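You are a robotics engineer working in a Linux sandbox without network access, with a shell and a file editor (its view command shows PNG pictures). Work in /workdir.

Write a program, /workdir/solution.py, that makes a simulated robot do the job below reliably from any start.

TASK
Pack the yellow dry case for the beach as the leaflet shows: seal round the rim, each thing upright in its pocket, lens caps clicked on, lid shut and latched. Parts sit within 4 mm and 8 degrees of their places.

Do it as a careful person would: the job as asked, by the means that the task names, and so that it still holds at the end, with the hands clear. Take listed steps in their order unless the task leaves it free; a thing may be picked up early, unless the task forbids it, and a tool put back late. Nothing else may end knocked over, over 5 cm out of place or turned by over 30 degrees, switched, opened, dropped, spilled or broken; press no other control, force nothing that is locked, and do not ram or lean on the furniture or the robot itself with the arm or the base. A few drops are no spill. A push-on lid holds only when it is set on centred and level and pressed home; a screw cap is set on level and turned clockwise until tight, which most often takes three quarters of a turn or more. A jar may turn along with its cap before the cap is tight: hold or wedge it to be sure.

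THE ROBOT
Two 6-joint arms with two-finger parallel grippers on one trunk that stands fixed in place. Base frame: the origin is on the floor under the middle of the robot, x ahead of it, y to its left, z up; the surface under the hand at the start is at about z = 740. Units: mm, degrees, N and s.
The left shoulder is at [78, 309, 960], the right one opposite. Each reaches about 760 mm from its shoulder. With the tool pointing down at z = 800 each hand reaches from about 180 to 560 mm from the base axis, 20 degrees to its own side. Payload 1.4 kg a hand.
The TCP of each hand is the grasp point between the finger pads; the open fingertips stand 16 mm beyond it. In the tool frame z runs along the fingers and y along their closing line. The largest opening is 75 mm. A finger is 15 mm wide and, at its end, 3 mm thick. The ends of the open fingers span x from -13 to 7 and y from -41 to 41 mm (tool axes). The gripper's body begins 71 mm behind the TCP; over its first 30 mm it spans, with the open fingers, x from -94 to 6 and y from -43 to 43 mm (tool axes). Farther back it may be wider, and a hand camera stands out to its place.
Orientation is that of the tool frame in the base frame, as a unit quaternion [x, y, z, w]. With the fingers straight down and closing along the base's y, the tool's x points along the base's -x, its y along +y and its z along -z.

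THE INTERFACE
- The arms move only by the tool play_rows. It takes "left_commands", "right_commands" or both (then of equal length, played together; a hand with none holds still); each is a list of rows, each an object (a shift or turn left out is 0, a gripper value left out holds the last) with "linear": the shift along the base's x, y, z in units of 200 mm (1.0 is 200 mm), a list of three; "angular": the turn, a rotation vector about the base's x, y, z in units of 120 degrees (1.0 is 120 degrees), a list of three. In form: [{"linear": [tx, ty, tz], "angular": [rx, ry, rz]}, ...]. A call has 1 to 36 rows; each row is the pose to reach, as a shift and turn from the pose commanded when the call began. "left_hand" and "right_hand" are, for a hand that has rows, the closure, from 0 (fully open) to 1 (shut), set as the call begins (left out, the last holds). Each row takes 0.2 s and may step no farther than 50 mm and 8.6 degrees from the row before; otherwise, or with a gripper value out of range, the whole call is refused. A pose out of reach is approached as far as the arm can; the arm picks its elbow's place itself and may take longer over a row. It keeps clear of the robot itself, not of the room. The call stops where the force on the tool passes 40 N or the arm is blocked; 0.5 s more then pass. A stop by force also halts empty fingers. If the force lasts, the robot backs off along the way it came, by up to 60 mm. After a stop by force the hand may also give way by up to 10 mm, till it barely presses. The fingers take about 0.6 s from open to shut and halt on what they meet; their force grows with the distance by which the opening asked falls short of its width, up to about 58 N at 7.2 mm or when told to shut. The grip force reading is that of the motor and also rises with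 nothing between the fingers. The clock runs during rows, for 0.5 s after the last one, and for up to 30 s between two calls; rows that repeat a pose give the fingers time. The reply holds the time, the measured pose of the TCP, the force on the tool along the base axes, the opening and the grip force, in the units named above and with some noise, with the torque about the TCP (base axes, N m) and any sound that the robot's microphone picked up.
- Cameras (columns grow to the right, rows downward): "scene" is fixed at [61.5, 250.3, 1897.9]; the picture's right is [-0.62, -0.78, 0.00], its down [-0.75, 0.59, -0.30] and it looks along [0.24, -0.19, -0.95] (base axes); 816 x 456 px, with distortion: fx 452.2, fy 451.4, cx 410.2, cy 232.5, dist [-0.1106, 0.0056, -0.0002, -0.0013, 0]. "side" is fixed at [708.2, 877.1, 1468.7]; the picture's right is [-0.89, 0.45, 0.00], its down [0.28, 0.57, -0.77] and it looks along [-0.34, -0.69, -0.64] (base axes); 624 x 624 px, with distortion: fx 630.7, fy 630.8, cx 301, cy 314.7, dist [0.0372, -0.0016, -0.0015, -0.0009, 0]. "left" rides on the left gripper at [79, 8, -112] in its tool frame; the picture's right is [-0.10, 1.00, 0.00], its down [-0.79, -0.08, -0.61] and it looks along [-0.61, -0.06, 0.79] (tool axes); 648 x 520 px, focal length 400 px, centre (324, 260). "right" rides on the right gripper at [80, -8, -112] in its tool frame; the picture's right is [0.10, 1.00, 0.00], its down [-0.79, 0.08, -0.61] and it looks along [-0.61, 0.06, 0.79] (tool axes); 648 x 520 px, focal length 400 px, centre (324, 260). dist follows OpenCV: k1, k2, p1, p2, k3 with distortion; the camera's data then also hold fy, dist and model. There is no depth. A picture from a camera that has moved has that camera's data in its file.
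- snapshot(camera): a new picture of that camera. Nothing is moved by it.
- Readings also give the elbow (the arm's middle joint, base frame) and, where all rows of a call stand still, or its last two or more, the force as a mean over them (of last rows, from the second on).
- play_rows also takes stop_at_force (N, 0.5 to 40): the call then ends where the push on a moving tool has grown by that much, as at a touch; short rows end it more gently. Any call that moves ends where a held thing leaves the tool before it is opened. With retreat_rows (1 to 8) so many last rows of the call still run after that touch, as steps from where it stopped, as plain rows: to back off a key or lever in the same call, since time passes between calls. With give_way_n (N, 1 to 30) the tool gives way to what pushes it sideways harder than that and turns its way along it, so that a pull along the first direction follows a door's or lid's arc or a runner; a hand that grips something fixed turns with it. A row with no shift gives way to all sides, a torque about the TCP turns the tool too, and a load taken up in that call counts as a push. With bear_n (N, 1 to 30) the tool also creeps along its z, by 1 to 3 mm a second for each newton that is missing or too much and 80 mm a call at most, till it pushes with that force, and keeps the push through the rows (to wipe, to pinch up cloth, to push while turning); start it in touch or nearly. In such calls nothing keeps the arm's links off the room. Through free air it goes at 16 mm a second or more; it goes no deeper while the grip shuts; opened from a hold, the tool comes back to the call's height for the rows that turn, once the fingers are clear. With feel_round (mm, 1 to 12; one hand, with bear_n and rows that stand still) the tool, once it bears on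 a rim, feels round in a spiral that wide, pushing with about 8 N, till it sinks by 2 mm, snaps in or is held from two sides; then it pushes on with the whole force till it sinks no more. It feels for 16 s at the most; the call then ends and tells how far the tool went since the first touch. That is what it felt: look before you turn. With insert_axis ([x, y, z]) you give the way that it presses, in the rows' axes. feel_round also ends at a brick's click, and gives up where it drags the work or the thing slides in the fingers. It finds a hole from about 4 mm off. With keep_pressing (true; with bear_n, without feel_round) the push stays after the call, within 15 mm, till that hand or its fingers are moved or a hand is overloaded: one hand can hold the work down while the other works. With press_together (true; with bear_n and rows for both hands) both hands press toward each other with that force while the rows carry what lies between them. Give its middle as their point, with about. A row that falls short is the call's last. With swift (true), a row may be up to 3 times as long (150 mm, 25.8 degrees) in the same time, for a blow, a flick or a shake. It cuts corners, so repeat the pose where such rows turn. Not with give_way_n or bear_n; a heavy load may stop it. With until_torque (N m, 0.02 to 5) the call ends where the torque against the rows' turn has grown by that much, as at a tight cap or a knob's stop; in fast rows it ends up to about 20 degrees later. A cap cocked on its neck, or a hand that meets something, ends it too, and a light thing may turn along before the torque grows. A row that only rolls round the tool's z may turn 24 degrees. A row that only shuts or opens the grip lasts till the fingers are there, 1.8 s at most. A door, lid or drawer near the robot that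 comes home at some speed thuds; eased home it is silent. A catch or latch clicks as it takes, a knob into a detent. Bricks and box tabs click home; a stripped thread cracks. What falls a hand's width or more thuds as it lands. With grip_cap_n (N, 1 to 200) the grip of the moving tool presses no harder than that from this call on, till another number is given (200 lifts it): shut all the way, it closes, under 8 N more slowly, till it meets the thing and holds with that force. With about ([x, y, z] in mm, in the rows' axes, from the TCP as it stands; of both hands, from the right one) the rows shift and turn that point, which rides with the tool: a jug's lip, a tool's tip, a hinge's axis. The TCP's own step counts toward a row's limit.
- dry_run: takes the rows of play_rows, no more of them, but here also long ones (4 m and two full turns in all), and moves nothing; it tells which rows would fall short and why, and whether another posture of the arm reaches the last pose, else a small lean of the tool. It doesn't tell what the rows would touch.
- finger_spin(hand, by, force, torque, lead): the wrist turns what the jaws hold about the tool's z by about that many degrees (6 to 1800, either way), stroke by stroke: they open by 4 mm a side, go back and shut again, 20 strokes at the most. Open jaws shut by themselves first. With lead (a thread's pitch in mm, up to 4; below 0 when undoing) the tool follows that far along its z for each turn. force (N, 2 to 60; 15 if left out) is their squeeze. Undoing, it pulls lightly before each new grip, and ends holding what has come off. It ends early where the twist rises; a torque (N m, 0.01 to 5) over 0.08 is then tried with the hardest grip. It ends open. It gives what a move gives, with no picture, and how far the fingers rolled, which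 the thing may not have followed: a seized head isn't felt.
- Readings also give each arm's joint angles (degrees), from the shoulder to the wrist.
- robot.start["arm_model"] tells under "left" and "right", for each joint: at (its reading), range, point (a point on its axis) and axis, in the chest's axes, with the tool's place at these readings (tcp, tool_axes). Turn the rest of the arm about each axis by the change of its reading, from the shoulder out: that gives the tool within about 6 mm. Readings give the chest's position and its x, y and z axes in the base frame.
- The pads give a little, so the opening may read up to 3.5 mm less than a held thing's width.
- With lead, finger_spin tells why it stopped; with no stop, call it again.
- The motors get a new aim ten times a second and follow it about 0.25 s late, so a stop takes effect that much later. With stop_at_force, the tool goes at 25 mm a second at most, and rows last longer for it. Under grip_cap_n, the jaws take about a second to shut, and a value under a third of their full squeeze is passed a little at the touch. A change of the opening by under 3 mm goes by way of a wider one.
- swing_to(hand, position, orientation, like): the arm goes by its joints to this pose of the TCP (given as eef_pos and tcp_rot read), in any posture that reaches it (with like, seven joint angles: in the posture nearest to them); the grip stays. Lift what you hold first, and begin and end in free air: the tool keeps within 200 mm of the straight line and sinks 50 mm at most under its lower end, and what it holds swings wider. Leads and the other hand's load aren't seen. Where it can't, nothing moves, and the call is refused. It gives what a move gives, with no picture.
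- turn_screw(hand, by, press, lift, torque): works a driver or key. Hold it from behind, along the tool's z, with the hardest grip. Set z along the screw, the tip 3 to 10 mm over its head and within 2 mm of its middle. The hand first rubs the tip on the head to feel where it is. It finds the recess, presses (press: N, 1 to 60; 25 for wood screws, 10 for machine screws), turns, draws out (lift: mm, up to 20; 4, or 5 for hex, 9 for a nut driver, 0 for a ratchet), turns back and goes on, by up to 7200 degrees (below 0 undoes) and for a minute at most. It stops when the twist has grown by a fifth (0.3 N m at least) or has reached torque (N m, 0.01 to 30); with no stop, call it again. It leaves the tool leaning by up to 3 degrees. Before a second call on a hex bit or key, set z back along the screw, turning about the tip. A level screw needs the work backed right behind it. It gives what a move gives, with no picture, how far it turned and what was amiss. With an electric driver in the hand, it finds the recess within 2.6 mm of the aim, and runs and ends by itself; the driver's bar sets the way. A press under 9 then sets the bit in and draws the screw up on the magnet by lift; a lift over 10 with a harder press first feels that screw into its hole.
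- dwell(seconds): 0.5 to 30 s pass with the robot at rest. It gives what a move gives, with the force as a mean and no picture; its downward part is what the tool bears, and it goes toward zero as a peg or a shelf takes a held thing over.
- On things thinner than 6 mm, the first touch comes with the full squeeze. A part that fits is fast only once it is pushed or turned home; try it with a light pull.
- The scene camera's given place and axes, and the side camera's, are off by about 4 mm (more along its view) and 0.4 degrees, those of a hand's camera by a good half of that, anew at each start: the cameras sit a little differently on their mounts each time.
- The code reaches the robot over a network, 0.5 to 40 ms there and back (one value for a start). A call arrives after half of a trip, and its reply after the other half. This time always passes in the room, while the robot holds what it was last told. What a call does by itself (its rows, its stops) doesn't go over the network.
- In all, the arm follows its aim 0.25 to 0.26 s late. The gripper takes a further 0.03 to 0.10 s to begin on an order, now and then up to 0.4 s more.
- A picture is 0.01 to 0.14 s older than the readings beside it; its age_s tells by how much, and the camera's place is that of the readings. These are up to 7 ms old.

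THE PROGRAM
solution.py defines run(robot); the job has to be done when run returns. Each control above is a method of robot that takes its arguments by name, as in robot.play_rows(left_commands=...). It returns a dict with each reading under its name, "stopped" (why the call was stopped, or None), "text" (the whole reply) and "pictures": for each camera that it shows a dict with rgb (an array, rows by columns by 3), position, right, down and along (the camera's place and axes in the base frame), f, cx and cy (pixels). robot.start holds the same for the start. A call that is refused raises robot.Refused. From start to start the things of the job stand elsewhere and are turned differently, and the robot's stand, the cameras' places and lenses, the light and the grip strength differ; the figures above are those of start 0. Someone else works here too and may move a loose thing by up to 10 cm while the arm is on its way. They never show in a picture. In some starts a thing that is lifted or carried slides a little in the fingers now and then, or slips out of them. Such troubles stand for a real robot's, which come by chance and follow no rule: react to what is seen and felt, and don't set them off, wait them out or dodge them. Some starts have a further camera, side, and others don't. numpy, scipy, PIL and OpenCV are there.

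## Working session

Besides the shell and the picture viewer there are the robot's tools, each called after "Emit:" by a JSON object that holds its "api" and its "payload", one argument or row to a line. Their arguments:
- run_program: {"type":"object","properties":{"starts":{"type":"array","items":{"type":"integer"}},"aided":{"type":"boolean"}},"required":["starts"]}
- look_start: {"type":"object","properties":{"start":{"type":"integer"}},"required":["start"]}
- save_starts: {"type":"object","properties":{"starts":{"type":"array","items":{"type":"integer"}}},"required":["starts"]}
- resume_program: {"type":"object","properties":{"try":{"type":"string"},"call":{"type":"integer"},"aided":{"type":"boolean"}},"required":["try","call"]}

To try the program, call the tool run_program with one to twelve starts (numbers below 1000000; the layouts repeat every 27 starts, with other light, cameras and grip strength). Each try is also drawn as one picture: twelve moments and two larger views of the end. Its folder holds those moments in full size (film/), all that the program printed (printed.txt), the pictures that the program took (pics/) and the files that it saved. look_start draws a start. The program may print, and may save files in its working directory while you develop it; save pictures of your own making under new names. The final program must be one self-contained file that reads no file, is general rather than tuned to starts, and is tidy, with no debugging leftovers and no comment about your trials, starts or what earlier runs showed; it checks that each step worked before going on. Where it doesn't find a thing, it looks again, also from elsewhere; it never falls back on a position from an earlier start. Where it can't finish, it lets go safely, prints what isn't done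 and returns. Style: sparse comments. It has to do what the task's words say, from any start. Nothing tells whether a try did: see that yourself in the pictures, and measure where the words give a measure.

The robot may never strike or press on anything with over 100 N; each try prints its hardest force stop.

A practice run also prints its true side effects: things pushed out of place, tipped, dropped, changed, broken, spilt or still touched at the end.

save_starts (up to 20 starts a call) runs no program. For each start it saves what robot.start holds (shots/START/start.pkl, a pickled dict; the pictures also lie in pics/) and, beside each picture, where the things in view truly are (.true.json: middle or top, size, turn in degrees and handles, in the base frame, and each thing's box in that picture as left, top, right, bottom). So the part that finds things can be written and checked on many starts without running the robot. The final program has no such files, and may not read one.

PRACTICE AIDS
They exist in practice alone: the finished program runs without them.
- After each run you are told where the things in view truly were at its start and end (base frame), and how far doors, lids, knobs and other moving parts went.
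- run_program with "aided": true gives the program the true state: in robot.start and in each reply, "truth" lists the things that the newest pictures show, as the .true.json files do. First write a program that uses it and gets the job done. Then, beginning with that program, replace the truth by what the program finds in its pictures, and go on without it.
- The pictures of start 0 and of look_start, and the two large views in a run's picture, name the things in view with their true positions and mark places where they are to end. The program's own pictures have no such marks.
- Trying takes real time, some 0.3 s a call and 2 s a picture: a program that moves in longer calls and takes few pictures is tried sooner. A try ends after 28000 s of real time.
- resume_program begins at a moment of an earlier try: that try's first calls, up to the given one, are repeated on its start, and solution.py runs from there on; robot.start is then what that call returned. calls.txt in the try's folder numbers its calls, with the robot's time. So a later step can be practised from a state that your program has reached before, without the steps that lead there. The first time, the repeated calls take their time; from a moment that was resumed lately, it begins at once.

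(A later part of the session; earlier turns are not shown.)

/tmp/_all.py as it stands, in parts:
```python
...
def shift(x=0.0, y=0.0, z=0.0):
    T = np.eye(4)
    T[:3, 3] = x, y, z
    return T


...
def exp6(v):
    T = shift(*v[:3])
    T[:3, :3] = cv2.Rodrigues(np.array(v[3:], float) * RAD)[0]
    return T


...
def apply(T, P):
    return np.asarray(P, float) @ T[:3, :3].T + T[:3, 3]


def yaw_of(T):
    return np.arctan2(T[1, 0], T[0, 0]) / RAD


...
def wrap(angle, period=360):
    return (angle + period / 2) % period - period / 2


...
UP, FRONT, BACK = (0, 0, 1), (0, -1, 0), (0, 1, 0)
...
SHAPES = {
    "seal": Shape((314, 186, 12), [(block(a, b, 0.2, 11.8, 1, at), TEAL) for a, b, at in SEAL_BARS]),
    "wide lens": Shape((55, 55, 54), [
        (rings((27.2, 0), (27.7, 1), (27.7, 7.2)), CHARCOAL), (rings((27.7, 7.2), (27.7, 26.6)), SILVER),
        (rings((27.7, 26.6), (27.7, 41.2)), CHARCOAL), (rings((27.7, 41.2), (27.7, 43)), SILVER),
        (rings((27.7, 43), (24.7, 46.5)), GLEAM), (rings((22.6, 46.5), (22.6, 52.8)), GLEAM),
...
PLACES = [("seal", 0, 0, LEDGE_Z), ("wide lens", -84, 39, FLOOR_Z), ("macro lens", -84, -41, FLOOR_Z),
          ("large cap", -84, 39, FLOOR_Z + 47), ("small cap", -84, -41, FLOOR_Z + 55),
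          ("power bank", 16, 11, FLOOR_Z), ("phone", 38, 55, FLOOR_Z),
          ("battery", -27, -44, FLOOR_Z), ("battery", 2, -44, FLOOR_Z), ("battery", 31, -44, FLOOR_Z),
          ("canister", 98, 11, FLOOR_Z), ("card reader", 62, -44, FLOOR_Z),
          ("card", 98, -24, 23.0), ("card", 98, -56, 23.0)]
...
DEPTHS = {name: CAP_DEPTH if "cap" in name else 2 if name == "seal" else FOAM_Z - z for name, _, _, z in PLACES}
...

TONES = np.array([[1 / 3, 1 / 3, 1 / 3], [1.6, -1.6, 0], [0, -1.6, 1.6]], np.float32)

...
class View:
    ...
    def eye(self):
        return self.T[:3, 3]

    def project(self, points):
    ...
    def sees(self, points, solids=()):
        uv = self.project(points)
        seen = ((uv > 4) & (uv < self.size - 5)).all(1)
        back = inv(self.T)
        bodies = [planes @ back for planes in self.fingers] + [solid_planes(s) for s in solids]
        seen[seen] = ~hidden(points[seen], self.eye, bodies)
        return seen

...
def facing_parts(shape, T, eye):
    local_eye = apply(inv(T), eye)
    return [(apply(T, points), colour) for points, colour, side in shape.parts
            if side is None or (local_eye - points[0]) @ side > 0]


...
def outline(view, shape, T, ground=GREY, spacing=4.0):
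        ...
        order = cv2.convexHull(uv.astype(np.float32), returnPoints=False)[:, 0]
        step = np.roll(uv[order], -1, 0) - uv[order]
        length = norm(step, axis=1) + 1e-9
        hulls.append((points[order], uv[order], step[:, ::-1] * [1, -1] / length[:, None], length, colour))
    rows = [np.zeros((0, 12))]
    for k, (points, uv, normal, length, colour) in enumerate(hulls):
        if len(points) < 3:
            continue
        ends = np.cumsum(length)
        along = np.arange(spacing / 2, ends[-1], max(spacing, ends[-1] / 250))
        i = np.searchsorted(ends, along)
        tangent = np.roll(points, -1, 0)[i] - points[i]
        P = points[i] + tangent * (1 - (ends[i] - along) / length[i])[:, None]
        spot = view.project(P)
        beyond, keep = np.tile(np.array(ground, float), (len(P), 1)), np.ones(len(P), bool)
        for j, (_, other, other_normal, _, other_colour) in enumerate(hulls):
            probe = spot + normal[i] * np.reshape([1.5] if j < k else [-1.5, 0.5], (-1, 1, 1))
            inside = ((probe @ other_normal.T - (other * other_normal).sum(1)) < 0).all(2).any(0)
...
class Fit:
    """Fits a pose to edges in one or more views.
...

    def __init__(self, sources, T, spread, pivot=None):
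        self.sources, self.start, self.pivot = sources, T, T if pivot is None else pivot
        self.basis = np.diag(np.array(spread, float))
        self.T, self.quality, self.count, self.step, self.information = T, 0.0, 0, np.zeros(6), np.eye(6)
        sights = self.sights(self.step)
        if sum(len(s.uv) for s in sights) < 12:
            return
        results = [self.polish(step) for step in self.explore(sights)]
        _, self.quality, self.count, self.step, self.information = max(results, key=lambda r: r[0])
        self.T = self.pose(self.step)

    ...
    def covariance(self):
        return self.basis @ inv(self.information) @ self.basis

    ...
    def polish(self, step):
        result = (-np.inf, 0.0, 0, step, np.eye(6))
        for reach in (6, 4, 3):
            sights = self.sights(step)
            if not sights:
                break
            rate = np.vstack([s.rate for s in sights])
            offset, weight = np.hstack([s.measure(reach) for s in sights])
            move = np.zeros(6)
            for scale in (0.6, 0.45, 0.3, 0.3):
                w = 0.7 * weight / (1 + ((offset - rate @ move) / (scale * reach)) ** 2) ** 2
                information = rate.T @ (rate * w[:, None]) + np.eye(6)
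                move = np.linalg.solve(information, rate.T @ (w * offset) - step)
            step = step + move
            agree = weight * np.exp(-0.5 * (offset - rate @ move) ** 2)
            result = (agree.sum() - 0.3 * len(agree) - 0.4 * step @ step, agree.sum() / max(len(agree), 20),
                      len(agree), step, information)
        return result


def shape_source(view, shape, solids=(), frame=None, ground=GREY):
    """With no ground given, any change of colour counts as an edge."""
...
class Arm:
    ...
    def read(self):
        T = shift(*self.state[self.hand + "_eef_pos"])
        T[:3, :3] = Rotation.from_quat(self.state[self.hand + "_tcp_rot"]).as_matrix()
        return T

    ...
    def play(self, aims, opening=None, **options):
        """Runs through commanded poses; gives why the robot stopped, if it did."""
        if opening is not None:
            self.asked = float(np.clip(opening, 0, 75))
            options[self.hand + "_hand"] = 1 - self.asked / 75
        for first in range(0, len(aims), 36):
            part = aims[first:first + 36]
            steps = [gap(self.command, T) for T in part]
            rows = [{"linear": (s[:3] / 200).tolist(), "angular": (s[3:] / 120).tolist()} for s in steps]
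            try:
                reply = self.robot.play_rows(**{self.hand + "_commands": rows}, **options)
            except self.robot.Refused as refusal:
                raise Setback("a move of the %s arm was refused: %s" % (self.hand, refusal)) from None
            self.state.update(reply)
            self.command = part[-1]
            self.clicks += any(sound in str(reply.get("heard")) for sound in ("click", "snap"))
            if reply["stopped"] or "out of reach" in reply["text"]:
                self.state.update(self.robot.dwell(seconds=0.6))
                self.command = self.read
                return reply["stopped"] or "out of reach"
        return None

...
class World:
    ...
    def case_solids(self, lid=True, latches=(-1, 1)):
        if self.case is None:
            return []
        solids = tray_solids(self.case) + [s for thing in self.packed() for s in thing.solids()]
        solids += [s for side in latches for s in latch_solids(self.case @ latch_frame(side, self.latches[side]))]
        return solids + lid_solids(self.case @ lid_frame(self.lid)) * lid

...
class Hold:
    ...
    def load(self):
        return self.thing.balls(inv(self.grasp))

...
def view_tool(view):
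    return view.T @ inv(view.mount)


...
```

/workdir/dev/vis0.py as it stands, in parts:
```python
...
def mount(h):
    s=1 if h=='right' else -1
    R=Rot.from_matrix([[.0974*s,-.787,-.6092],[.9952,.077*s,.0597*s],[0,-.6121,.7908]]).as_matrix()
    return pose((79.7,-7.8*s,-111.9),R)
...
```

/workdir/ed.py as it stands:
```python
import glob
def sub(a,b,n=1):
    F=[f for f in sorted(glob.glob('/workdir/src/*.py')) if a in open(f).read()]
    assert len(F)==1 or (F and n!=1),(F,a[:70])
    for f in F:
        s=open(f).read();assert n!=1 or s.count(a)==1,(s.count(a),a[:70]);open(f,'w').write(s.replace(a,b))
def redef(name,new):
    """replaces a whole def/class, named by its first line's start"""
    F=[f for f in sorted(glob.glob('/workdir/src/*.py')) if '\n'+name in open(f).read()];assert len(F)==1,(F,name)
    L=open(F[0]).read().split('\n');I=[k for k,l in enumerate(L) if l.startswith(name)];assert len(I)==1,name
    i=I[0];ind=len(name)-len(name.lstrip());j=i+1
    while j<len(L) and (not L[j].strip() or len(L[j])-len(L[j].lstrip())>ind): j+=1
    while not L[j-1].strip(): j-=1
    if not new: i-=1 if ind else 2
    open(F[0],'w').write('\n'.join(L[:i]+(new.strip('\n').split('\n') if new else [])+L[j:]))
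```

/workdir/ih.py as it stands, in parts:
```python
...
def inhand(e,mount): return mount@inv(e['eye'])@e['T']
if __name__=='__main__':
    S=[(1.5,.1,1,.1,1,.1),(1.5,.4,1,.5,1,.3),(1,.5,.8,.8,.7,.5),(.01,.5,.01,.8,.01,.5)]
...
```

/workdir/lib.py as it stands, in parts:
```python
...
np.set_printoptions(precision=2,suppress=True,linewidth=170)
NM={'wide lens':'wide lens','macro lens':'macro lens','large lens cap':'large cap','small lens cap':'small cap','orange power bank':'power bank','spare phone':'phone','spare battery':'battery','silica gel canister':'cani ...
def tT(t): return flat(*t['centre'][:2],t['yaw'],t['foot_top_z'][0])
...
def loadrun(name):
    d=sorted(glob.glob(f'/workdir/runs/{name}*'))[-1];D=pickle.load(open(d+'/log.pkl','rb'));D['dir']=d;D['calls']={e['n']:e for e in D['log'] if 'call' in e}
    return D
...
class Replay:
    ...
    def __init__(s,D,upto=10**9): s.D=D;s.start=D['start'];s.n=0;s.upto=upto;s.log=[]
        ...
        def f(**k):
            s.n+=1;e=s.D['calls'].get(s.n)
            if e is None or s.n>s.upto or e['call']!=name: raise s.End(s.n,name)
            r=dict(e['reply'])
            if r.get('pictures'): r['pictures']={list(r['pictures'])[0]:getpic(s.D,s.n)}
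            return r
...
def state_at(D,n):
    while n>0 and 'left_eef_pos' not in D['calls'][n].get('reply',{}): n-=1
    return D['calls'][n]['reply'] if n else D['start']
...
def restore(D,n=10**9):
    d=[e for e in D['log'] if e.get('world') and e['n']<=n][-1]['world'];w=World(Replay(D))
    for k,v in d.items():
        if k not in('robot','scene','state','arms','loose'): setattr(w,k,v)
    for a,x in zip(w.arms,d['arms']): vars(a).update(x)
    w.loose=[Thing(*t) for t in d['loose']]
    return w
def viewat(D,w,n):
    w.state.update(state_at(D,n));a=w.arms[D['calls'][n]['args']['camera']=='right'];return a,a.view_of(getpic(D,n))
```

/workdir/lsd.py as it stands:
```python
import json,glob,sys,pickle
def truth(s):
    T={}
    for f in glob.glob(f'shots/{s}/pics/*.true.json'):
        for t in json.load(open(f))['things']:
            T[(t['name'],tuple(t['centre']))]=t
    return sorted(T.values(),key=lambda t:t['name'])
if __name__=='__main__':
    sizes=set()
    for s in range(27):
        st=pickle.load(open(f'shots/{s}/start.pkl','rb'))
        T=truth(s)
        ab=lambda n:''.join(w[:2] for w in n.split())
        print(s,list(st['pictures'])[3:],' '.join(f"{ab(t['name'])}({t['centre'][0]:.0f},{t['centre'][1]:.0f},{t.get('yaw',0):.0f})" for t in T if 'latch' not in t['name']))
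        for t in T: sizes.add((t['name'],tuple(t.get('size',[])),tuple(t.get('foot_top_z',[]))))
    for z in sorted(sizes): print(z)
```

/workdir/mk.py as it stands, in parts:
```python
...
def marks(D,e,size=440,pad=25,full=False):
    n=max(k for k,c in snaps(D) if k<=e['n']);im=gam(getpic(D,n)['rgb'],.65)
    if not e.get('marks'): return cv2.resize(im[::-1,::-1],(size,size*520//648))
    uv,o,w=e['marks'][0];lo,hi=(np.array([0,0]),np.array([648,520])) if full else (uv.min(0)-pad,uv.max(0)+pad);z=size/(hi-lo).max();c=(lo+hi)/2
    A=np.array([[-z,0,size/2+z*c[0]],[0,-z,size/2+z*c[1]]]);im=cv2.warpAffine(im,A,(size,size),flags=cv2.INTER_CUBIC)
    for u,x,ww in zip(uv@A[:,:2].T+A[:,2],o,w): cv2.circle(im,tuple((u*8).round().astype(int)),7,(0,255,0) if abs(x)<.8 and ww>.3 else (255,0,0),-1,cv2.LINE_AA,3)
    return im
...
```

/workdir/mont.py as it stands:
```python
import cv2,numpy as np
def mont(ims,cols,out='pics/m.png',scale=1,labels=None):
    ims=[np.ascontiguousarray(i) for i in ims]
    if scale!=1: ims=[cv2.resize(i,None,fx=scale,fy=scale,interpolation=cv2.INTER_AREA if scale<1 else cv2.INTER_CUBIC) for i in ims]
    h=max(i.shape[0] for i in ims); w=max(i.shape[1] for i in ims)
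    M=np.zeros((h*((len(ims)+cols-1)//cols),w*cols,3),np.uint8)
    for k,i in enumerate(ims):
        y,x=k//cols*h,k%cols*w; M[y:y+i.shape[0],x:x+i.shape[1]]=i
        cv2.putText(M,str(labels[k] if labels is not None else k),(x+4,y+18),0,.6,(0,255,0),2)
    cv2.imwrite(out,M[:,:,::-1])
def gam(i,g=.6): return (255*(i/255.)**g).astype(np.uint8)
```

```bash
cd /workdir && cat ih.py; cat > ov.py <<'E'
from lib import *
# true offset at the first 'over' of each insertion
def near(tr,name,p):
    c=[t for t in tr if NM.get(t['name'])==name]
    return min(c,key=lambda t:norm(np.subtract(t['centre'],p))) if c else None
def overs(run,every=False):
    D=loadrun(run);cur=None;first=True;case=None
    for e in D['log']:
        for t in e.get('reply',{}).get('truth',[]):
            if t['name']=='dry case': case=tT(t)
        if e.get('call')=='play_rows': hand='left' if 'left_commands' in e['args'] else 'right'
        if e.get('tag')=='plan': cur=e;first=True
        if e.get('tag')=='over' and (first or every) and cur['name']!='seal':
            first=False;r=state_at(D,e['n']);T=shift(*r[hand+'_eef_pos']);T[:3,:3]=Rotation.from_quat(r[hand+'_tcp_rot']).as_matrix()
            t=near(r['truth'],cur['name'],T[:3,3])
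            if t is None or norm(np.subtract(t['centre'],T[:3,3]))>90: continue
            pl=min((p for p in PLACES if p[0]==cur['name']),key=lambda p:norm(apply(case,p[1:])[:2]-t['centre'][:2]))
            d=np.subtract(t['centre'],apply(case,(pl[1],pl[2],pl[3]+DEPTHS[pl[0]]+SHAPES[pl[0]].height/2)))
            y=T[:3,1]*[1,1,0];y/=norm(y);x=np.cross(y,UP)
            nx=[f for f in D['log'] if f.get('tag')=='plan' and f['n']>e['n']];end=nx[0]['n'] if nx else 1e9
            tries=len([f for f in D['log'] if f.get('tag')=='down' and e['n']<=f['n']<=end])
            yield dict(D=D,n=e['n'],name=cur['name'],hand=hand,tilt=np.degrees(np.arcsin(T[:3,2]@x)),along=d@x,across=d@y,dz=d[2]-e['off'][2],ttilt=t['tilt'],dyaw=wrap(t['yaw']-yaw_of(case),180)*(not SHAPES[pl[0]].is_round),tries=tries,passes=cur.get('passes',0),off=e['off'])
if __name__=='__main__':
    R=[]
    for a in sys.argv[1:]:
        for d in sorted(glob.glob(f'runs/{a}*')): R+=[dict(o,run=d[5:].replace('_start',':')) for o in overs(d[5:])]
    for nm in dict.fromkeys(p[0] for p in PLACES[1:]):
        O=[o for o in R if o['name']==nm];A=np.array([[o['along'],o['across'],o['dz'],o['ttilt'],o['dyaw']] for o in O])
        print(nm,len(O),'mean',A.mean(0).round(1),'sd',A.std(0).round(1))
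        for o in O:
            if o['tries']>1 or abs(o['along'])>2.5: print(f"    {o['run']} n{o['n']} {o['hand'][0]} tilt{o['tilt']:.0f} p{o['passes']} along {o['along']:.1f} across {o['across']:.1f} dz {o['dz']:.1f} lean {o['ttilt']} yaw {o['dyaw']:.0f} tries {o['tries']}")
E
python3 - 019_start21 023_start2 024 < ov.py
```

```text
from lib import *
def episodes(names):
    for name in names:
        D=loadrun(name);cur=[]
        try: w=restore(D)
        except Exception: continue
        for e in D['log']:
            t=e.get('tag')
            if t=='gripped': cur=[]
            if t=='held': cur.append(e)
            if t in('home','press') and cur and cur[0]['name']!='seal':
                off=e['off'] if t=='home' else last['off']
                yield name,D,w,cur,off;cur=[]
            if t=='down': last=e
pads=shift(z=10)
def inhand(e,mount): return mount@inv(e['eye'])@e['T']
if __name__=='__main__':
    S=[(1.5,.1,1,.1,1,.1),(1.5,.4,1,.5,1,.3),(1,.5,.8,.8,.7,.5),(.01,.5,.01,.8,.01,.5)]
    R={}
    for name,D,w,cur,off in episodes(sys.argv[1:]):
        a,_=viewat(D,w,cur[0]['n']);start=pads@inv(exp6(cur[0]['d']))@inv(pads)@inhand(cur[0],a.mount);old=inhand(cur[-1],a.mount)
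        src=[]
        for e in cur[:3]:
            a,v=viewat(D,w,e['n']);src.append(shape_source(v,SHAPES[e['name']],(),view_tool(v),None))
        row=[]
        for s in S:
            f=Fit(src,start,s,pads);o=off[:2]+(inv(old)@f.T)[:2,3];P=old[:3,:3]@np.r_[o,0];al=np.cross((0,1,0),old[:3,2])
            row.append((P@al,P[1],f.quality))
        R.setdefault(cur[0]['name'],[]).append(row)
    for k,v in list(R.items())+[('all',sum(R.values(),[]))]:
        v=np.array(v);print(f'{k:12}',len(v),' | '.join('%+.1f %.2f %.2f q%.2f'%(v[:,j,0].mean(),*np.sqrt((v[:,j,:2]**2).mean(0)),v[:,j,2].mean()) for j in range(len(S))))
wide lens 8 mean [ 0.4  0.2 -2.2  0.8  0. ] sd [1.1 1.2 1.3 0.7 0. ]
macro lens 8 mean [-0.5  0.1 -0.6  0.6  0. ] sd [0.7 0.8 0.4 0.5 0. ]
large cap 8 mean [ 0.6  0.6 -1.   0.1  0. ] sd [1.1 1.1 0.6 0.3 0. ]
    019:21 n156 l tilt22 p0 along 0.8 across -0.8 dz -1.2 lean 0 yaw -0 tries 2
    023:2 n133 l tilt-3 p0 along -0.9 across -0.4 dz -1.6 lean 0 yaw -0 tries 2
    024:7 n133 l tilt22 p0 along 2.5 across 1.6 dz 0.1 lean 0 yaw -0 tries 3
small cap 8 mean [ 0.6 -0.6 -1.1  0.1  0. ] sd [0.8 0.7 0.2 0.3 0. ]
    023:2 n160 l tilt-7 p0 along 1.3 across -1.5 dz -1.1 lean 0 yaw 0 tries 4
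    024:11 n173 l tilt-4 p0 along 1.3 across 0.5 dz -1.1 lean 0 yaw 0 tries 2
    024:12 n154 l tilt-1 p0 along -0.8 across -0.5 dz -0.7 lean 0 yaw 0 tries 2
    024:19 n165 l tilt-5 p0 along 0.4 across 0.2 dz -1.3 lean 0 yaw -0 tries 2
    024:6 n161 l tilt-2 p0 along 1.9 across -0.3 dz -1.5 lean 1 yaw -0 tries 2
    024:7 n173 l tilt-4 p0 along -0.0 across -1.5 dz -1.2 lean 0 yaw 0 tries 4
power bank 8 mean [ 1.4  0.5 -1.   0.8  0. ] sd [0.6 1.1 0.5 0.4 0. ]
    024:8 n187 r tilt31 p0 along 3.0 across -0.0 dz -0.9 lean 1 yaw 0 tries 2
phone 8 mean [-0.6  0.4  0.   0.5  0.2] sd [5.2 1.4 2.3 0.5 0.4]
    024:19 n259 l tilt50 p0 along -4.9 across 2.0 dz 2.2 lean 0 yaw 0 tries 2
    024:6 n215 l tilt50 p0 along -6.9 across 1.3 dz 0.0 lean 1 yaw 1 tries 6
    024:8 n214 r tilt39 p0 along 12.0 across -1.0 dz -5.1 lean 1 yaw 0 tries 8
battery 36 mean [ 0.7 -0.1  0.9  2.   0.1] sd [4.8 1.5 4.2 3.5 1.1]
    023:2 n306 r tilt34 p0 along 3.0 across -1.1 dz -0.8 lean 0 yaw -1 tries 1
    024:11 n275 r tilt-4 p0 along 2.3 across -0.2 dz -2.0 lean 1 yaw 1 tries 2
    024:11 n301 r tilt24 p0 along -3.2 across 0.3 dz -13.4 lean 22 yaw 2 tries 14
    024:11 n534 r tilt3 p0 along 0.4 across 1.8 dz 6.4 lean 2 yaw 0 tries 14
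    024:11 n642 r tilt3 p0 along -1.4 across 0.4 dz 4.5 lean 1 yaw 0 tries 14
    024:11 n763 r tilt3 p0 along -1.4 across 0.4 dz 5.8 lean 1 yaw 0 tries 14
    024:11 n870 r tilt3 p0 along -2.6 across 1.3 dz 5.8 lean 2 yaw 0 tries 14
    024:11 n978 r tilt2 p0 along -0.4 across 0.6 dz 5.8 lean 1 yaw 0 tries 14
    024:11 n1091 r tilt3 p0 along -1.4 across 0.4 dz 6.2 lean 2 yaw 0 tries 14
    024:11 n1206 r tilt3 p0 along -2.6 across 1.2 dz 6.2 lean 2 yaw 0 tries 14
    024:11 n1316 r tilt2 p0 along -2.4 across 0.3 dz 5.9 lean 1 yaw 0 tries 14
    024:11 n1433 r tilt3 p0 along -2.4 across 0.3 dz 6.8 lean 2 yaw 0 tries 14
    024:11 n1540 r tilt3 p0 along -2.6 across 1.3 dz 5.8 lean 1 yaw 0 tries 14
    024:11 n1650 r tilt-0 p0 along 1.9 across -0.8 dz 7.2 lean 1 yaw 0 tries 14
    024:11 n1770 r tilt4 p0 along 27.4 across -0.6 dz -3.9 lean 3 yaw 6 tries 14
    024:11 n1885 r tilt-4 p0 along 3.9 across -6.9 dz -3.1 lean 3 yaw 0 tries 14
    024:12 n293 r tilt33 p0 along 1.0 across 1.0 dz -2.3 lean 1 yaw 0 tries 2
    024:7 n266 r tilt45 p0 along 0.5 across -1.1 dz -1.3 lean 3 yaw 0 tries 2
    024:8 n338 r tilt43 p0 along 0.0 across 0.0 dz -0.9 lean 3 yaw -1 tries 2
canister 8 mean [ 0.8  0.3 -1.2  1.4  0. ] sd [0.6 1.2 0.7 0.5 0. ]
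card reader 8 mean [ 0.6 -0.3 -0.3  0.8  0. ] sd [0.7 0.9 0.5 0.4 0.5]
card 18 mean [ 0.1 -0.6 -1.2 10.1  0.1] sd [ 3.   1.   1.1 40.   0.6]
    023:2 n405 r tilt7 p0 along -1.1 across -2.0 dz 1.0 lean 1 yaw 0 tries 2
    024:12 n371 r tilt27 p0 along -1.0 across 1.0 dz -1.4 lean 0 yaw -1 tries 4
    024:12 n415 r tilt43 p0 along -9.0 across 0.3 dz -0.4 lean 0 yaw 1 tries 14
    024:19 n439 l tilt40 p0 along 7.6 across 0.6 dz -0.3 lean 2 yaw 1 tries 14
    024:19 n591 l tilt21 p1 along 0.4 across 0.4 dz -1.9 lean 175 yaw 0 tries 2
    024:6 n531 r tilt-0 p0 along 0.9 across -0.6 dz -2.2 lean 0 yaw 0 tries 2
    024:7 n396 r tilt18 p0 along 2.7 across -1.3 dz -2.6 lean 0 yaw 0 tries 3
    024:7 n436 r tilt13 p0 along 2.0 across -1.6 dz -3.3 lean 0 yaw 0 tries 3
    024:8 n442 r tilt4 p0 along -1.0 across -2.0 dz -2.4 lean 1 yaw -1 tries 2
```

```bash
cd /workdir && awk '$1>=398 && $1<=416' runs/024_start12/o.txt | cut -c1-170|tail -n +4;  awk '$1>=421 && $1<=440' runs/024_start19/o.txt | cut -c1-170|tail -n +4; awk '$1>=198 && $1<=215' runs/024_start8/o.txt | cut -c1-170|tail -n +4; cat > mk2.py <<'E'
from mk import *
# usage: mk2.py size cols run:tag:n[:f] ...
ims=[];L=[];C={}
for a in sys.argv[3:]:
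    r,s,tag,n,*f=a.split(':');k=f'{r}_start{s}';D=C.get(k) or C.setdefault(k,pickle.load(open(f'runs/{k}/log.pkl','rb')))
    D['dir']='runs/'+k;D['calls']={e['n']:e for e in D['log'] if 'call' in e}
    e=next((e for e in D['log'] if e.get('tag','').startswith(tag) and e['n']>=int(n)),None) if tag else dict(n=int(n))
    ims.append(marks(D,e,int(sys.argv[1]),pad=45,full=bool(f)));L.append(f"{s} {tag} {e['n']}")
mont(ims,int(sys.argv[2]),labels=L)
E
python3 - 400 3 024:12:spot:399 024:12:held:400 024:12:held:412 024:19:spot:422 024:19:held:423 024:19:held:436 024:8:spot:199 024:8:held:200 024:8:held:212 < mk2.py
```

```text
398 plan name=card hand=right cost=8.8 passes=0 tilt=40
400 spot name=card radius=0 merit=1.41 q=0.71/45
404 at grip miss=[-1.7 -0.5 -1.9 -0.2 0.3 0.4]
405 gripped width=0.7 slid=[1.4 0. 0.9 -0. 0.1 -0. ] force=55.9
408 held name=card kept=0.73 slid=0.79 d=[0.5 0.5 -0.4 0.2 0.1 0.3] wide=[2.9 2.3 -0.5] q=0.74/58
410 held name=card kept=0.82 slid=0.84 d=[0.6 0.4 -0.2 0.1 0.1 0.3] wide=[2. 2.4 1. ] q=0.77/116
410 case d=[-0.1 0.5 0.6 0.1 0.1 -0. ] q=0.76/125
412 held name=card kept=0.77 slid=0.79 d=[0.1 0.4 -0.4 0.2 0.3 0.4] wide=[-0.5 0.4 1.9] q=0.76/171
412 case d=[0.4 -0.1 0.3 0. 0.1 0. ] q=0.70/91
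415 over off=[-0.7 -0.2 3.4 -0.2 0.2 0.2] lead=[-0.8 -0.3 -2.1 -0.4 0.3 -0.1]
416 down feels=False off=[-3.1 0.3 -0.5 -0.3 0.9 0.1] lead=[-1.3 -2.3 -7.9 -1.1 0.3 -0.1]
421 plan name=card hand=left cost=4.2 passes=0 tilt=40
423 spot name=card radius=0 merit=1.6 q=0.81/39
427 at grip miss=[-0.9 0.9 -0.2 0.1 0.3 -0.1]
428 gripped width=0.8 slid=[0.9 -0. -0.5 0. 0.1 -0. ] force=50.3
431 held name=card kept=0.67 slid=0.74 d=[-4.7 0.6 -0.6 0.2 -0.1 0.2] wide=[-3.3 -1. -1.5] q=0.60/53
433 held name=card kept=0.75 slid=0.73 d=[-6. 0.6 -0.8 0.3 -0.1 0.1] wide=[-0.9 0. -0.2] q=0.70/106
433 case d=[0.1 -0.9 0. -0.2 -0. -0.3] q=0.84/67
436 held name=card kept=0.64 slid=0.67 d=[-1.2 0.3 0.3 2. -0.1 0.4] wide=[-0.3 0.2 -0.6] q=0.59/158
436 case d=[-0.6 0.5 -0.5 -0.1 -0. -0.1] q=0.75/64
439 over off=[-0.5 0. 2.3 0.4 0.2 0.1] lead=[-0.1 -1.2 2.4 -0.2 -0.1 -0.1]
440 down feels=False off=[4.4 2.9 -0.8 1. -1.1 0.1] lead=[-4.3 1.1 -4.1 0.6 1.2 -0.1]
198 plan name=phone hand=right cost=2.1 passes=0 tilt=40
200 spot name=phone radius=0 merit=1.38 q=0.54/74
200 spot name=canister radius=0 merit=1.45 q=0.69/99
204 at grip miss=[0.5 -0. 1.1 0. -0.2 -0. ]
205 gripped width=8.4 slid=[-0.7 -0. -0.9 0. -0. -0. ] force=59.7
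208 held name=phone kept=0.71 slid=0.8 d=[-2.2 -0.6 0.5 -0.5 -0.6 -0.1] wide=[-3.5 6.9 0.8] q=0.70/120
210 held name=phone kept=0.69 slid=0.87 d=[-3.3 -0.8 1.7 -0.5 -1.1 0.1] wide=[-2.2 7.2 3.1] q=0.67/250
210 case d=[-0. -0.2 -1.6 0.1 0.2 -0. ] q=0.90/267
213 held name=phone kept=0.74 slid=0.82 d=[-3.3 -0.8 1.5 -0.6 -1.3 0.1] wide=[-2.3 2.1 -3. ] q=0.68/375
213 case d=[1.4 1.3 -0.8 0.1 0.1 -0.2] q=0.93/265
214 over off=[-4.5 1.4 6.1 0.3 0.9 0.4] lead=[-1. 0.3 -3.7 -0.1 0.1 -0.1]
215 down feels=False off=[-7.6 2.7 3.4 0.5 1.8 0.3] lead=[-2.2 -2. -10.1 -1. 0.3 -0. ]
```

View /workdir/pics/m.png

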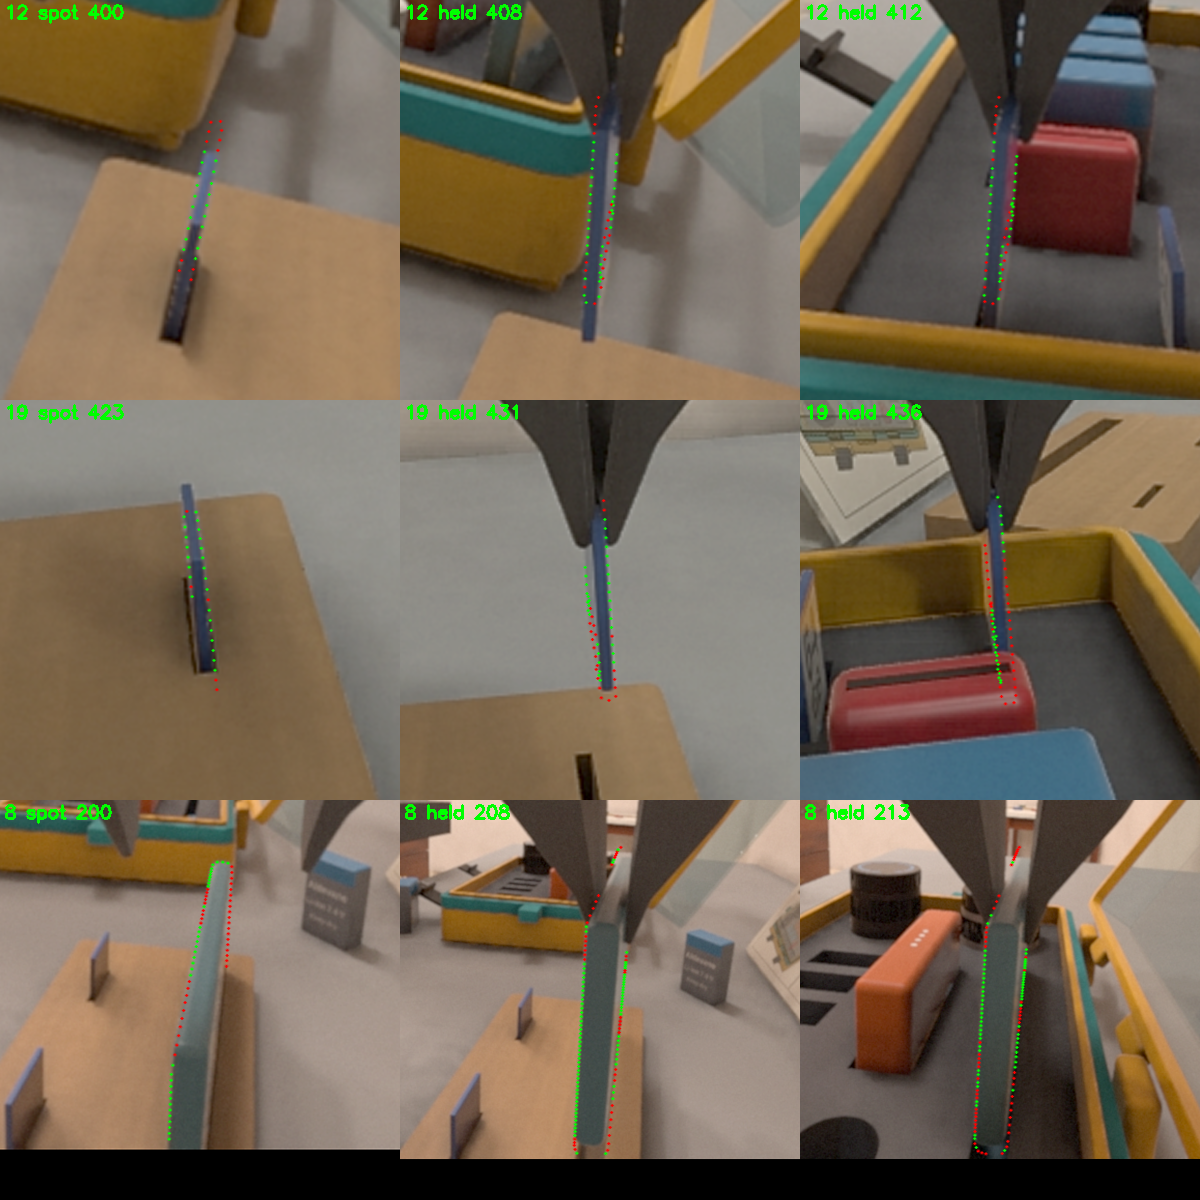

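```bash
cd /workdir && cat > sl.py <<'E'
from lib import *
def holds(run):
    D=loadrun(run);w=restore(D);cur=[]
    for e in D['log']+[dict(tag='gripped')]:
        if e.get('tag')=='gripped':
            if cur: yield D,w,cur
            cur=[]
        if e.get('tag')=='held': cur.append(e)
def likeness(a,b,shape,G):
    mask=np.zeros(a.size[::-1],np.uint8)
    for points,_,_ in shape.parts: cv2.fillConvexPoly(mask,cv2.convexHull(a.project(apply(view_tool(a)@G,points)).round().astype(np.int32)),1)
    mask=cv2.dilate(cv2.erode(mask,np.ones((1,3))),np.ones((11,1)))
    v,u=np.nonzero(mask);p=a.picture
    P=apply(a.T,np.c_[(u-p['cx'])/p['f'],(v-p['cy'])/p['f'],1+0*u]*200);k=a.sees(P);u,v=u[k],v[k]
    def feat(view):
        g=cv2.GaussianBlur(np.log(view.image+.15),(0,0),1.2);gx,gy=[norm(cv2.Sobel(g,-1,*o),axis=2) for o in((1,0),(0,1))]
        return gy**2/(gy**2+gx**2+.04)
    A,B=feat(a)[v,u],feat(b);S=np.arange(-24,25)
    c=np.array([np.corrcoef(A,B[np.clip(v+s,0,519),u])[0,1] for s in S])
    return c[23:26].max(),S[c.argmax()],c[abs(S)>3].max()
if __name__=='__main__':
  R={}
  for a in sys.argv[1:]:
    for d in sorted(glob.glob(f'runs/{a}*')):
        for D,w,cur in holds(d[5:]):
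            if cur[0]['n']>700: continue
            arm,v0=viewat(D,w,cur[0]['n']);G=arm.mount@inv(cur[0]['eye'])@cur[0]['T']
            for e in cur[1:3]:
                R.setdefault(e['name'],[]).append((*likeness(v0,viewat(D,w,e['n'])[1],SHAPES[e['name']],G),d[5:].replace('_start',':'),cur[0]['n'],e['n']))
  for k,v in R.items():
    print(k,len(v),'med',np.median([x[0] for x in v]).round(2),'min',np.min([x[0] for x in v]).round(2),[f"{x[3]}:{x[4]}-{x[5]} {x[0]:.2f} s{x[1]} {x[2]:.2f}" for x in v if abs(x[1])>1 or x[0]<.4])
E
time python3 - 016_start4 019 023_start2 024 < sl.py
```

```text
seal 22 med 0.8 min 0.73 ['019:21:72-77 0.80 s-2 0.71', '019:9:49-51 0.80 s-2 0.54', '019:9:49-53 0.75 s-2 0.60', '024:6:55-60 0.78 s-2 0.55']
wide lens 22 med 0.71 min 0.59 []
macro lens 22 med 0.56 min 0.5 []
large cap 22 med 0.63 min 0.49 []
small cap 22 med 0.61 min 0.53 []
power bank 31 med 0.55 min 0.44 []
phone 30 med 0.51 min 0.21 ['019:21:259-261 0.51 s10 0.54', '019:21:259-264 0.50 s13 0.54', '019:9:310-315 0.25 s-1 0.21', '023:2:225-227 0.40 s0 0.33', '023:2:225-230 0.36 s0 0.33', '024:11:243-245 0.36 s-19 0.41', '024:11:243-248 0.35 s-19 0.40', '024:12:212-214 0.33 s0 0.31', '024:19:251-256 0.25 s5 0.30', '024:6:207-212 0.21 s4 0.23', '024:7:234-236 0.32 s0 0.30', '024:7:234-239 0.35 s-1 0.29']
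battery 62 med 0.71 min 0.22 ['024:19:329-331 0.36 s0 0.23', '024:19:329-333 0.39 s0 0.24', '024:7:258-260 0.25 s-5 0.62', '024:7:258-263 0.22 s-5 0.58']
canister 20 med 0.7 min 0.42 []
card reader 20 med 0.82 min 0.51 []
card 48 med 0.71 min 0.13 ['016:4:392-394 0.80 s-2 0.74', '016:4:392-397 0.36 s-24 0.69', '019:3:482-484 0.13 s-23 0.31', '019:3:482-487 0.29 s-23 0.32', '019:9:537-539 0.67 s-3 0.71', '019:9:600-605 0.63 s-2 0.58', '023:2:373-375 0.41 s3 0.37', '024:12:363-368 0.24 s-18 0.71', '024:12:408-410 0.16 s7 0.24', '024:12:408-412 0.23 s1 0.17', '024:19:431-433 0.71 s-2 0.65', '024:19:431-436 0.47 s9 0.64', '024:8:434-439 0.30 s-24 0.58']
real	0m35.949s
user	0m49.987s
sys	0m1.502s
```

```bash
cd /workdir && awk '$1>=254 && $1<=267' runs/024_start7/o.txt | cut -c1-170; python3 - 400 3 024:7:held:258 024:7:held:260 024:7:held:263 024:19:held:251 024:19:held:253 024:19:held:256 < mk2.py; grep -h "left the tool" runs/*/o.txt | grep TEXT | wc -l; grep -l "left the tool" runs/*/o.txt; grep -h -c "not in the fingers" runs/*/o.txt | tr '\n' ' '
```

```text
254 at grip miss=[0.2 0. 0.4 0. -0.1 -0. ]
255 gripped width=35.0 slid=[-0.5 0. -0.1 -0. -0.1 0. ] force=53.9
258 held name=battery kept=0.93 slid=0.94 d=[-0.6 -0. 0.6 0. 2.8 0. ] wide=[-0.1 0.4 0.7] q=0.92/127
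260 held name=battery kept=0.86 slid=0.85 d=[0.3 -0. 1.8 -0.1 1.4 -0. ] wide=[1. -2.7 -2.6] q=0.78/264
260 case d=[-1.6 -0.9 0.3 -0. 0.2 0.2] q=0.77/145
263 held name=battery kept=0.86 slid=0.86 d=[0.3 -0.1 1.9 -0.3 1.6 0. ] wide=[-0.2 0.4 0.3] q=0.80/396
263 case d=[-1.5 -1.5 0.2 0. 0.1 0.1] q=0.90/141
266 over off=[-0.5 0.3 2.3 0.2 0.2 0. ] lead=[0.8 2. 1.5 0.4 -0.5 0.1]
267 down feels=False off=[5.6 -1.8 -0.1 -0.6 -1.3 0.2] lead=[-1.8 -2.6 -5.4 -0.9 0.6 -0. ]
5
runs/015_start2/o.txt
runs/016_start1/o.txt
runs/019_start21/o.txt
runs/024_start6/o.txt
0 0 0 0 0 0 0 0 0 0 2 0 0 0 0 0 0 0 0 0 0 0 0 0 0 0 0 0 0 0 0 
```

View /workdir/pics/m.png

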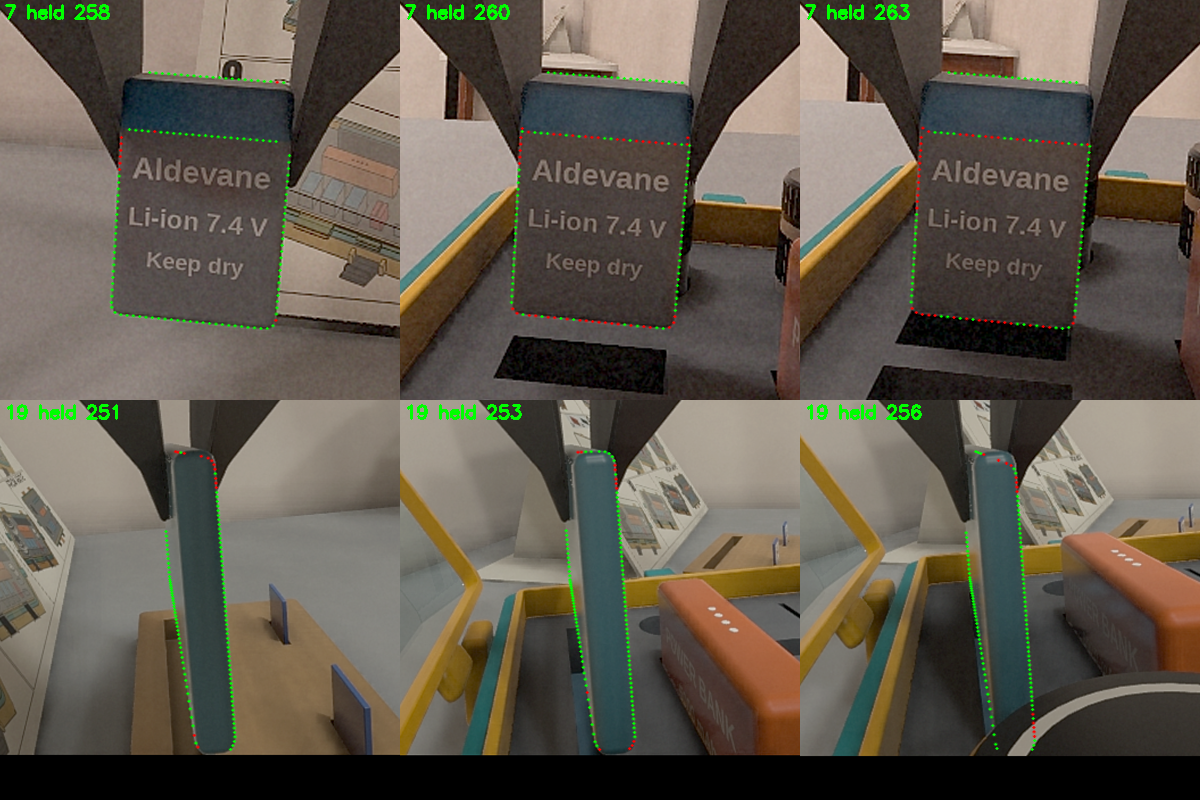

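```bash
cd /workdir && cp -r src src_v3 && grep -B1 -A3 "left the tool" runs/016_start1/o.txt runs/019_start21/o.txt | cut -c1-200 | head -14; python3 - <<'E'
from ed import *
sub("if side is None or (local_eye - points[0]) @ side > 0]","if side is None or (local_eye - points[0]) @ side > 0.15 * norm(local_eye - points[0])]")
sub("""        ends = np.cumsum(length)
""","""        # The short ends of a thin outline are sampled more densely, or they would have no say.
        spread = 2 * normal.T @ (normal * length[:, None]) / length.sum() + 0.05 * np.eye(2)
        length = length * (normal @ inv(spread) * normal).sum(1) ** POW + 1e-9
        ends = np.cumsum(length)
""")
sub("""            move = np.zeros(6)
            for scale in (0.6, 0.45, 0.3, 0.3):
                w = 0.7 * weight / (1 + ((offset - rate @ move) / (scale * reach)) ** 2) ** 2
                information = rate.T @ (rate * w[:, None]) + np.eye(6)
                move = np.linalg.solve(information, rate.T @ (w * offset) - step)
            step = step + move
""","""            # A seventh term lets all edges lie a little farther out or in, as blur makes them.
            rate, move = np.c_[rate, np.full(len(rate), BIAS)], np.zeros(7)
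            for scale in (0.6, 0.45, 0.3, 0.3):
                w = min(0.7, self.trust / len(rate)) * weight / (1 + ((offset - rate @ move) / (scale * reach)) ** 2) ** 2
                information = rate.T @ (rate * w[:, None]) + np.eye(7)
                move = np.linalg.solve(information, rate.T @ (w * offset) - np.r_[step, 0])
            step = step + move[:6]
""")
sub("return self.basis @ inv(self.information) @ self.basis","return self.basis @ inv(self.information)[:6, :6] @ self.basis")
sub("""    def __init__(self, sources, T, spread, pivot=None):
""","""    def __init__(self, sources, T, spread, pivot=None, trust=np.inf):
        self.trust = trust
""")
sub("TONES = np.array","POW, BIAS = 0.6, 0.6\nTONES = np.array")
E
cat > bench.py <<'E'
from lib import *
import lib
from ov import overs
pads=shift(z=10)
RUNS=['016_start4','019_start21','019_start3','019_start9','023_start2']+[d[5:] for d in sorted(glob.glob('runs/024*'))]
def eps(runs,names=None):
    for r in runs:
        for o in overs(r):
            if names and o['name'] not in names or o['n']>700 or o['ttilt']>8: continue
            D=o['D'];L=[e for e in D['log'] if 'tag' in e and e['n']<=o['n']];g=max(k for k,e in enumerate(L) if e['tag']=='gripped')
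            if any(e['tag']=='SETBACK' for e in L) and r=='024_start11': continue
            H=[e for e in L[g:] if e['tag']=='held'];w=restore(D,o['n']);V=[viewat(D,w,e['n']) for e in H];arm=V[0][0];V=[v for _,v in V]
            for v,e in zip(V,H): v.T=e['eye']
            ih=lambda e:arm.mount@inv(e['eye'])@e['T']
            for v,e in zip(V,H): v.T=arm.true(v.read)@arm.mount
            G0=pads@inv(exp6(H[0]['d']))@inv(pads)@ih(H[0]);last=ih([e for e in L[g:] if e['tag'] in('held','SLID')][-1])
            up=last[:3,2];ax=np.cross((0,1,0),up);c=(0,0,SHAPES[o['name']].height/2)
            bel=last[:3,:3]@exp6(o['off'])[:3,:3].T@((apply(exp6(o['off']),c)-c)*[1,1,0])
            true=apply(last,c)-bel+o['along']*ax+o['across']*np.array([0,1,0])+o['dz']*up
            sp=[e for e in L[:g] if e['tag'] in('spot','meet') and e['name']==o['name']][-1]
            yield dict(o,run=r,w=w,V=V,arm=arm,G0=G0,last=last,spot=sp,err=lambda G,true=true,ax=ax,up=up,c=c:np.array([ax,(0,1,0),up])@(true-apply(G,c)))
if __name__=='__main__':
    VAR=[(0,0,np.inf,(1.5,.35,1.2,.5,1,.3)),(.6,0,np.inf,(1.5,.35,1.2,.5,1,.3)),(.6,.6,np.inf,(1.5,.35,1.2,.5,1,.3)),(.6,.6,30,(1.5,.35,1.2,.5,1,.3)),(.6,.6,30,(2,.5,2,.6,2,.4)),(.6,.3,15,(2,.5,2,.6,2,.4))]
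    R=[]
    for o in eps(RUNS[int(sys.argv[1])::2]):
        sh=SHAPES[o['name']];row=[o['err'](o['G0'])];scr=o['w'].case_solids(lid=False)
        for lib.POW,lib.BIAS,tr,sp in VAR:
            row.append(o['err'](Fit([shape_source(v,sh,scr,view_tool(v),None) for v in o['V']],o['G0'],sp,pads,tr).T))
        R.append((o['name'],o['run'],o['n'],o['passes'],np.array(row)))
    pickle.dump(R,open(f'/tmp/b{sys.argv[1]}.pkl','wb'))
E
cat > bshow.py <<'E'
import pickle,numpy as np
R=sum((pickle.load(open(f'/tmp/b{k}.pkl','rb')) for k in(0,1)),[])
for nm in list(dict.fromkeys(r[0] for r in R))+['']:
    A=np.array([r[4] for r in R if r[0]==nm or (not nm and r[0] not in('phone','card'))])
    print(f'{nm:11}{len(A):3}',' | '.join('%+.1f %.1f %.1f'%(A[:,j,0].mean(),*np.sqrt((A[:,j,:2]**2).mean(0))) for j in range(A.shape[1])))
E
export OMP_NUM_THREADS=1 OPENBLAS_NUM_THREADS=1; time (python3 - 0 < bench.py & python3 - 1 < bench.py; wait); python3 bshow.py
```

```text
runs/016_start1/o.txt-616 swing ok=True at=66.0 lead=[-2.3 -11.9 -5. ] width=43.9
runs/016_start1/o.txt:617 TEXT stopped in row 8 (left hand): the held thing left the tool; the commanded pose is now the measured one
runs/016_start1/o.txt-617 swing ok=False at=66.0 lead=[0. 0. 0.] width=40.7
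runs/016_start1/o.txt-617 swing ok=False at=66.0 lead=[0. 0. 0.] width=40.7
runs/016_start1/o.txt-617 swing ok=False at=66.0 lead=[0. 0. 0.] width=40.7
--
runs/019_start21/o.txt-457 swing ok=True at=64.0 lead=[0.6 -4.5 -0.3] width=43.8
runs/019_start21/o.txt:458 TEXT stopped in row 8 (right hand): the held thing left the tool; the commanded pose is now the measured one
runs/019_start21/o.txt-459 TEXT heard: thud
runs/019_start21/o.txt-459 swing ok=False at=64.0 lead=[0. 0. 0.] width=40.5
runs/019_start21/o.txt-459 swing ok=False at=64.0 lead=[0. 0. 0.] width=40.5
wide lens   11 -0.4 1.2 1.1 | +0.1 0.9 1.0 | +0.0 0.9 1.0 | -0.3 1.1 1.2 | -0.5 0.9 1.2 | -0.4 0.9 1.2 | -0.3 0.9 1.2
macro lens  11 -0.2 0.9 0.6 | -0.2 0.6 0.5 | -0.2 0.6 0.6 | -0.4 0.7 0.6 | -0.3 0.6 0.6 | -0.3 0.6 0.6 | -0.3 0.6 0.6
large cap   11 +0.3 1.3 0.8 | +0.5 1.2 0.8 | +0.4 1.1 0.8 | +0.5 1.2 0.8 | +0.4 1.2 0.8 | +0.4 1.2 0.8 | +0.4 1.2 0.8
small cap   11 -0.0 0.9 0.6 | +0.4 0.7 0.6 | +0.4 0.7 0.6 | +0.2 0.6 0.6 | +0.2 0.7 0.6 | +0.2 0.6 0.6 | +0.3 0.6 0.6
power bank  11 -0.1 2.0 0.9 | +1.1 1.5 0.8 | +1.1 1.5 0.8 | +0.4 1.3 0.8 | +0.3 1.3 0.8 | +0.6 1.3 0.8 | +0.7 1.3 0.8
phone       11 -2.1 6.3 0.9 | -1.6 4.3 1.1 | -0.8 3.2 0.8 | -1.2 4.6 0.8 | -2.0 5.4 0.8 | -2.1 4.8 0.8 | -2.4 5.2 0.8
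battery     28 +0.1 2.2 0.9 | +0.6 1.6 0.9 | +0.9 1.5 0.9 | +1.0 1.9 0.9 | +0.6 2.0 0.9 | +0.7 1.7 0.9 | +0.7 1.8 0.9
canister    10 +0.3 1.3 0.9 | +0.6 0.9 0.9 | +0.7 1.0 0.9 | +0.3 0.9 0.9 | +0.4 1.2 0.9 | +0.4 1.0 0.9 | +0.6 1.1 0.9
card reader 10 -0.4 1.3 1.0 | +0.3 1.4 1.0 | +0.3 1.4 1.0 | -0.1 1.6 1.0 | -0.2 1.6 1.0 | -0.0 1.4 1.0 | +0.0 1.4 1.0
card        20 +0.1 3.9 1.3 | -0.0 3.2 1.2 | -0.0 3.1 1.2 | +0.3 3.5 1.2 | +0.1 3.2 1.2 | +0.2 2.9 1.2 | +0.1 2.9 1.2
           103 -0.0 1.6 0.9 | +0.4 1.2 0.8 | +0.5 1.2 0.8 | +0.3 1.4 0.9 | +0.2 1.4 0.9 | +0.3 1.3 0.9 | +0.3 1.3 0.9
real	0m56.158s
user	1m37.477s
sys	0m0.664s
```

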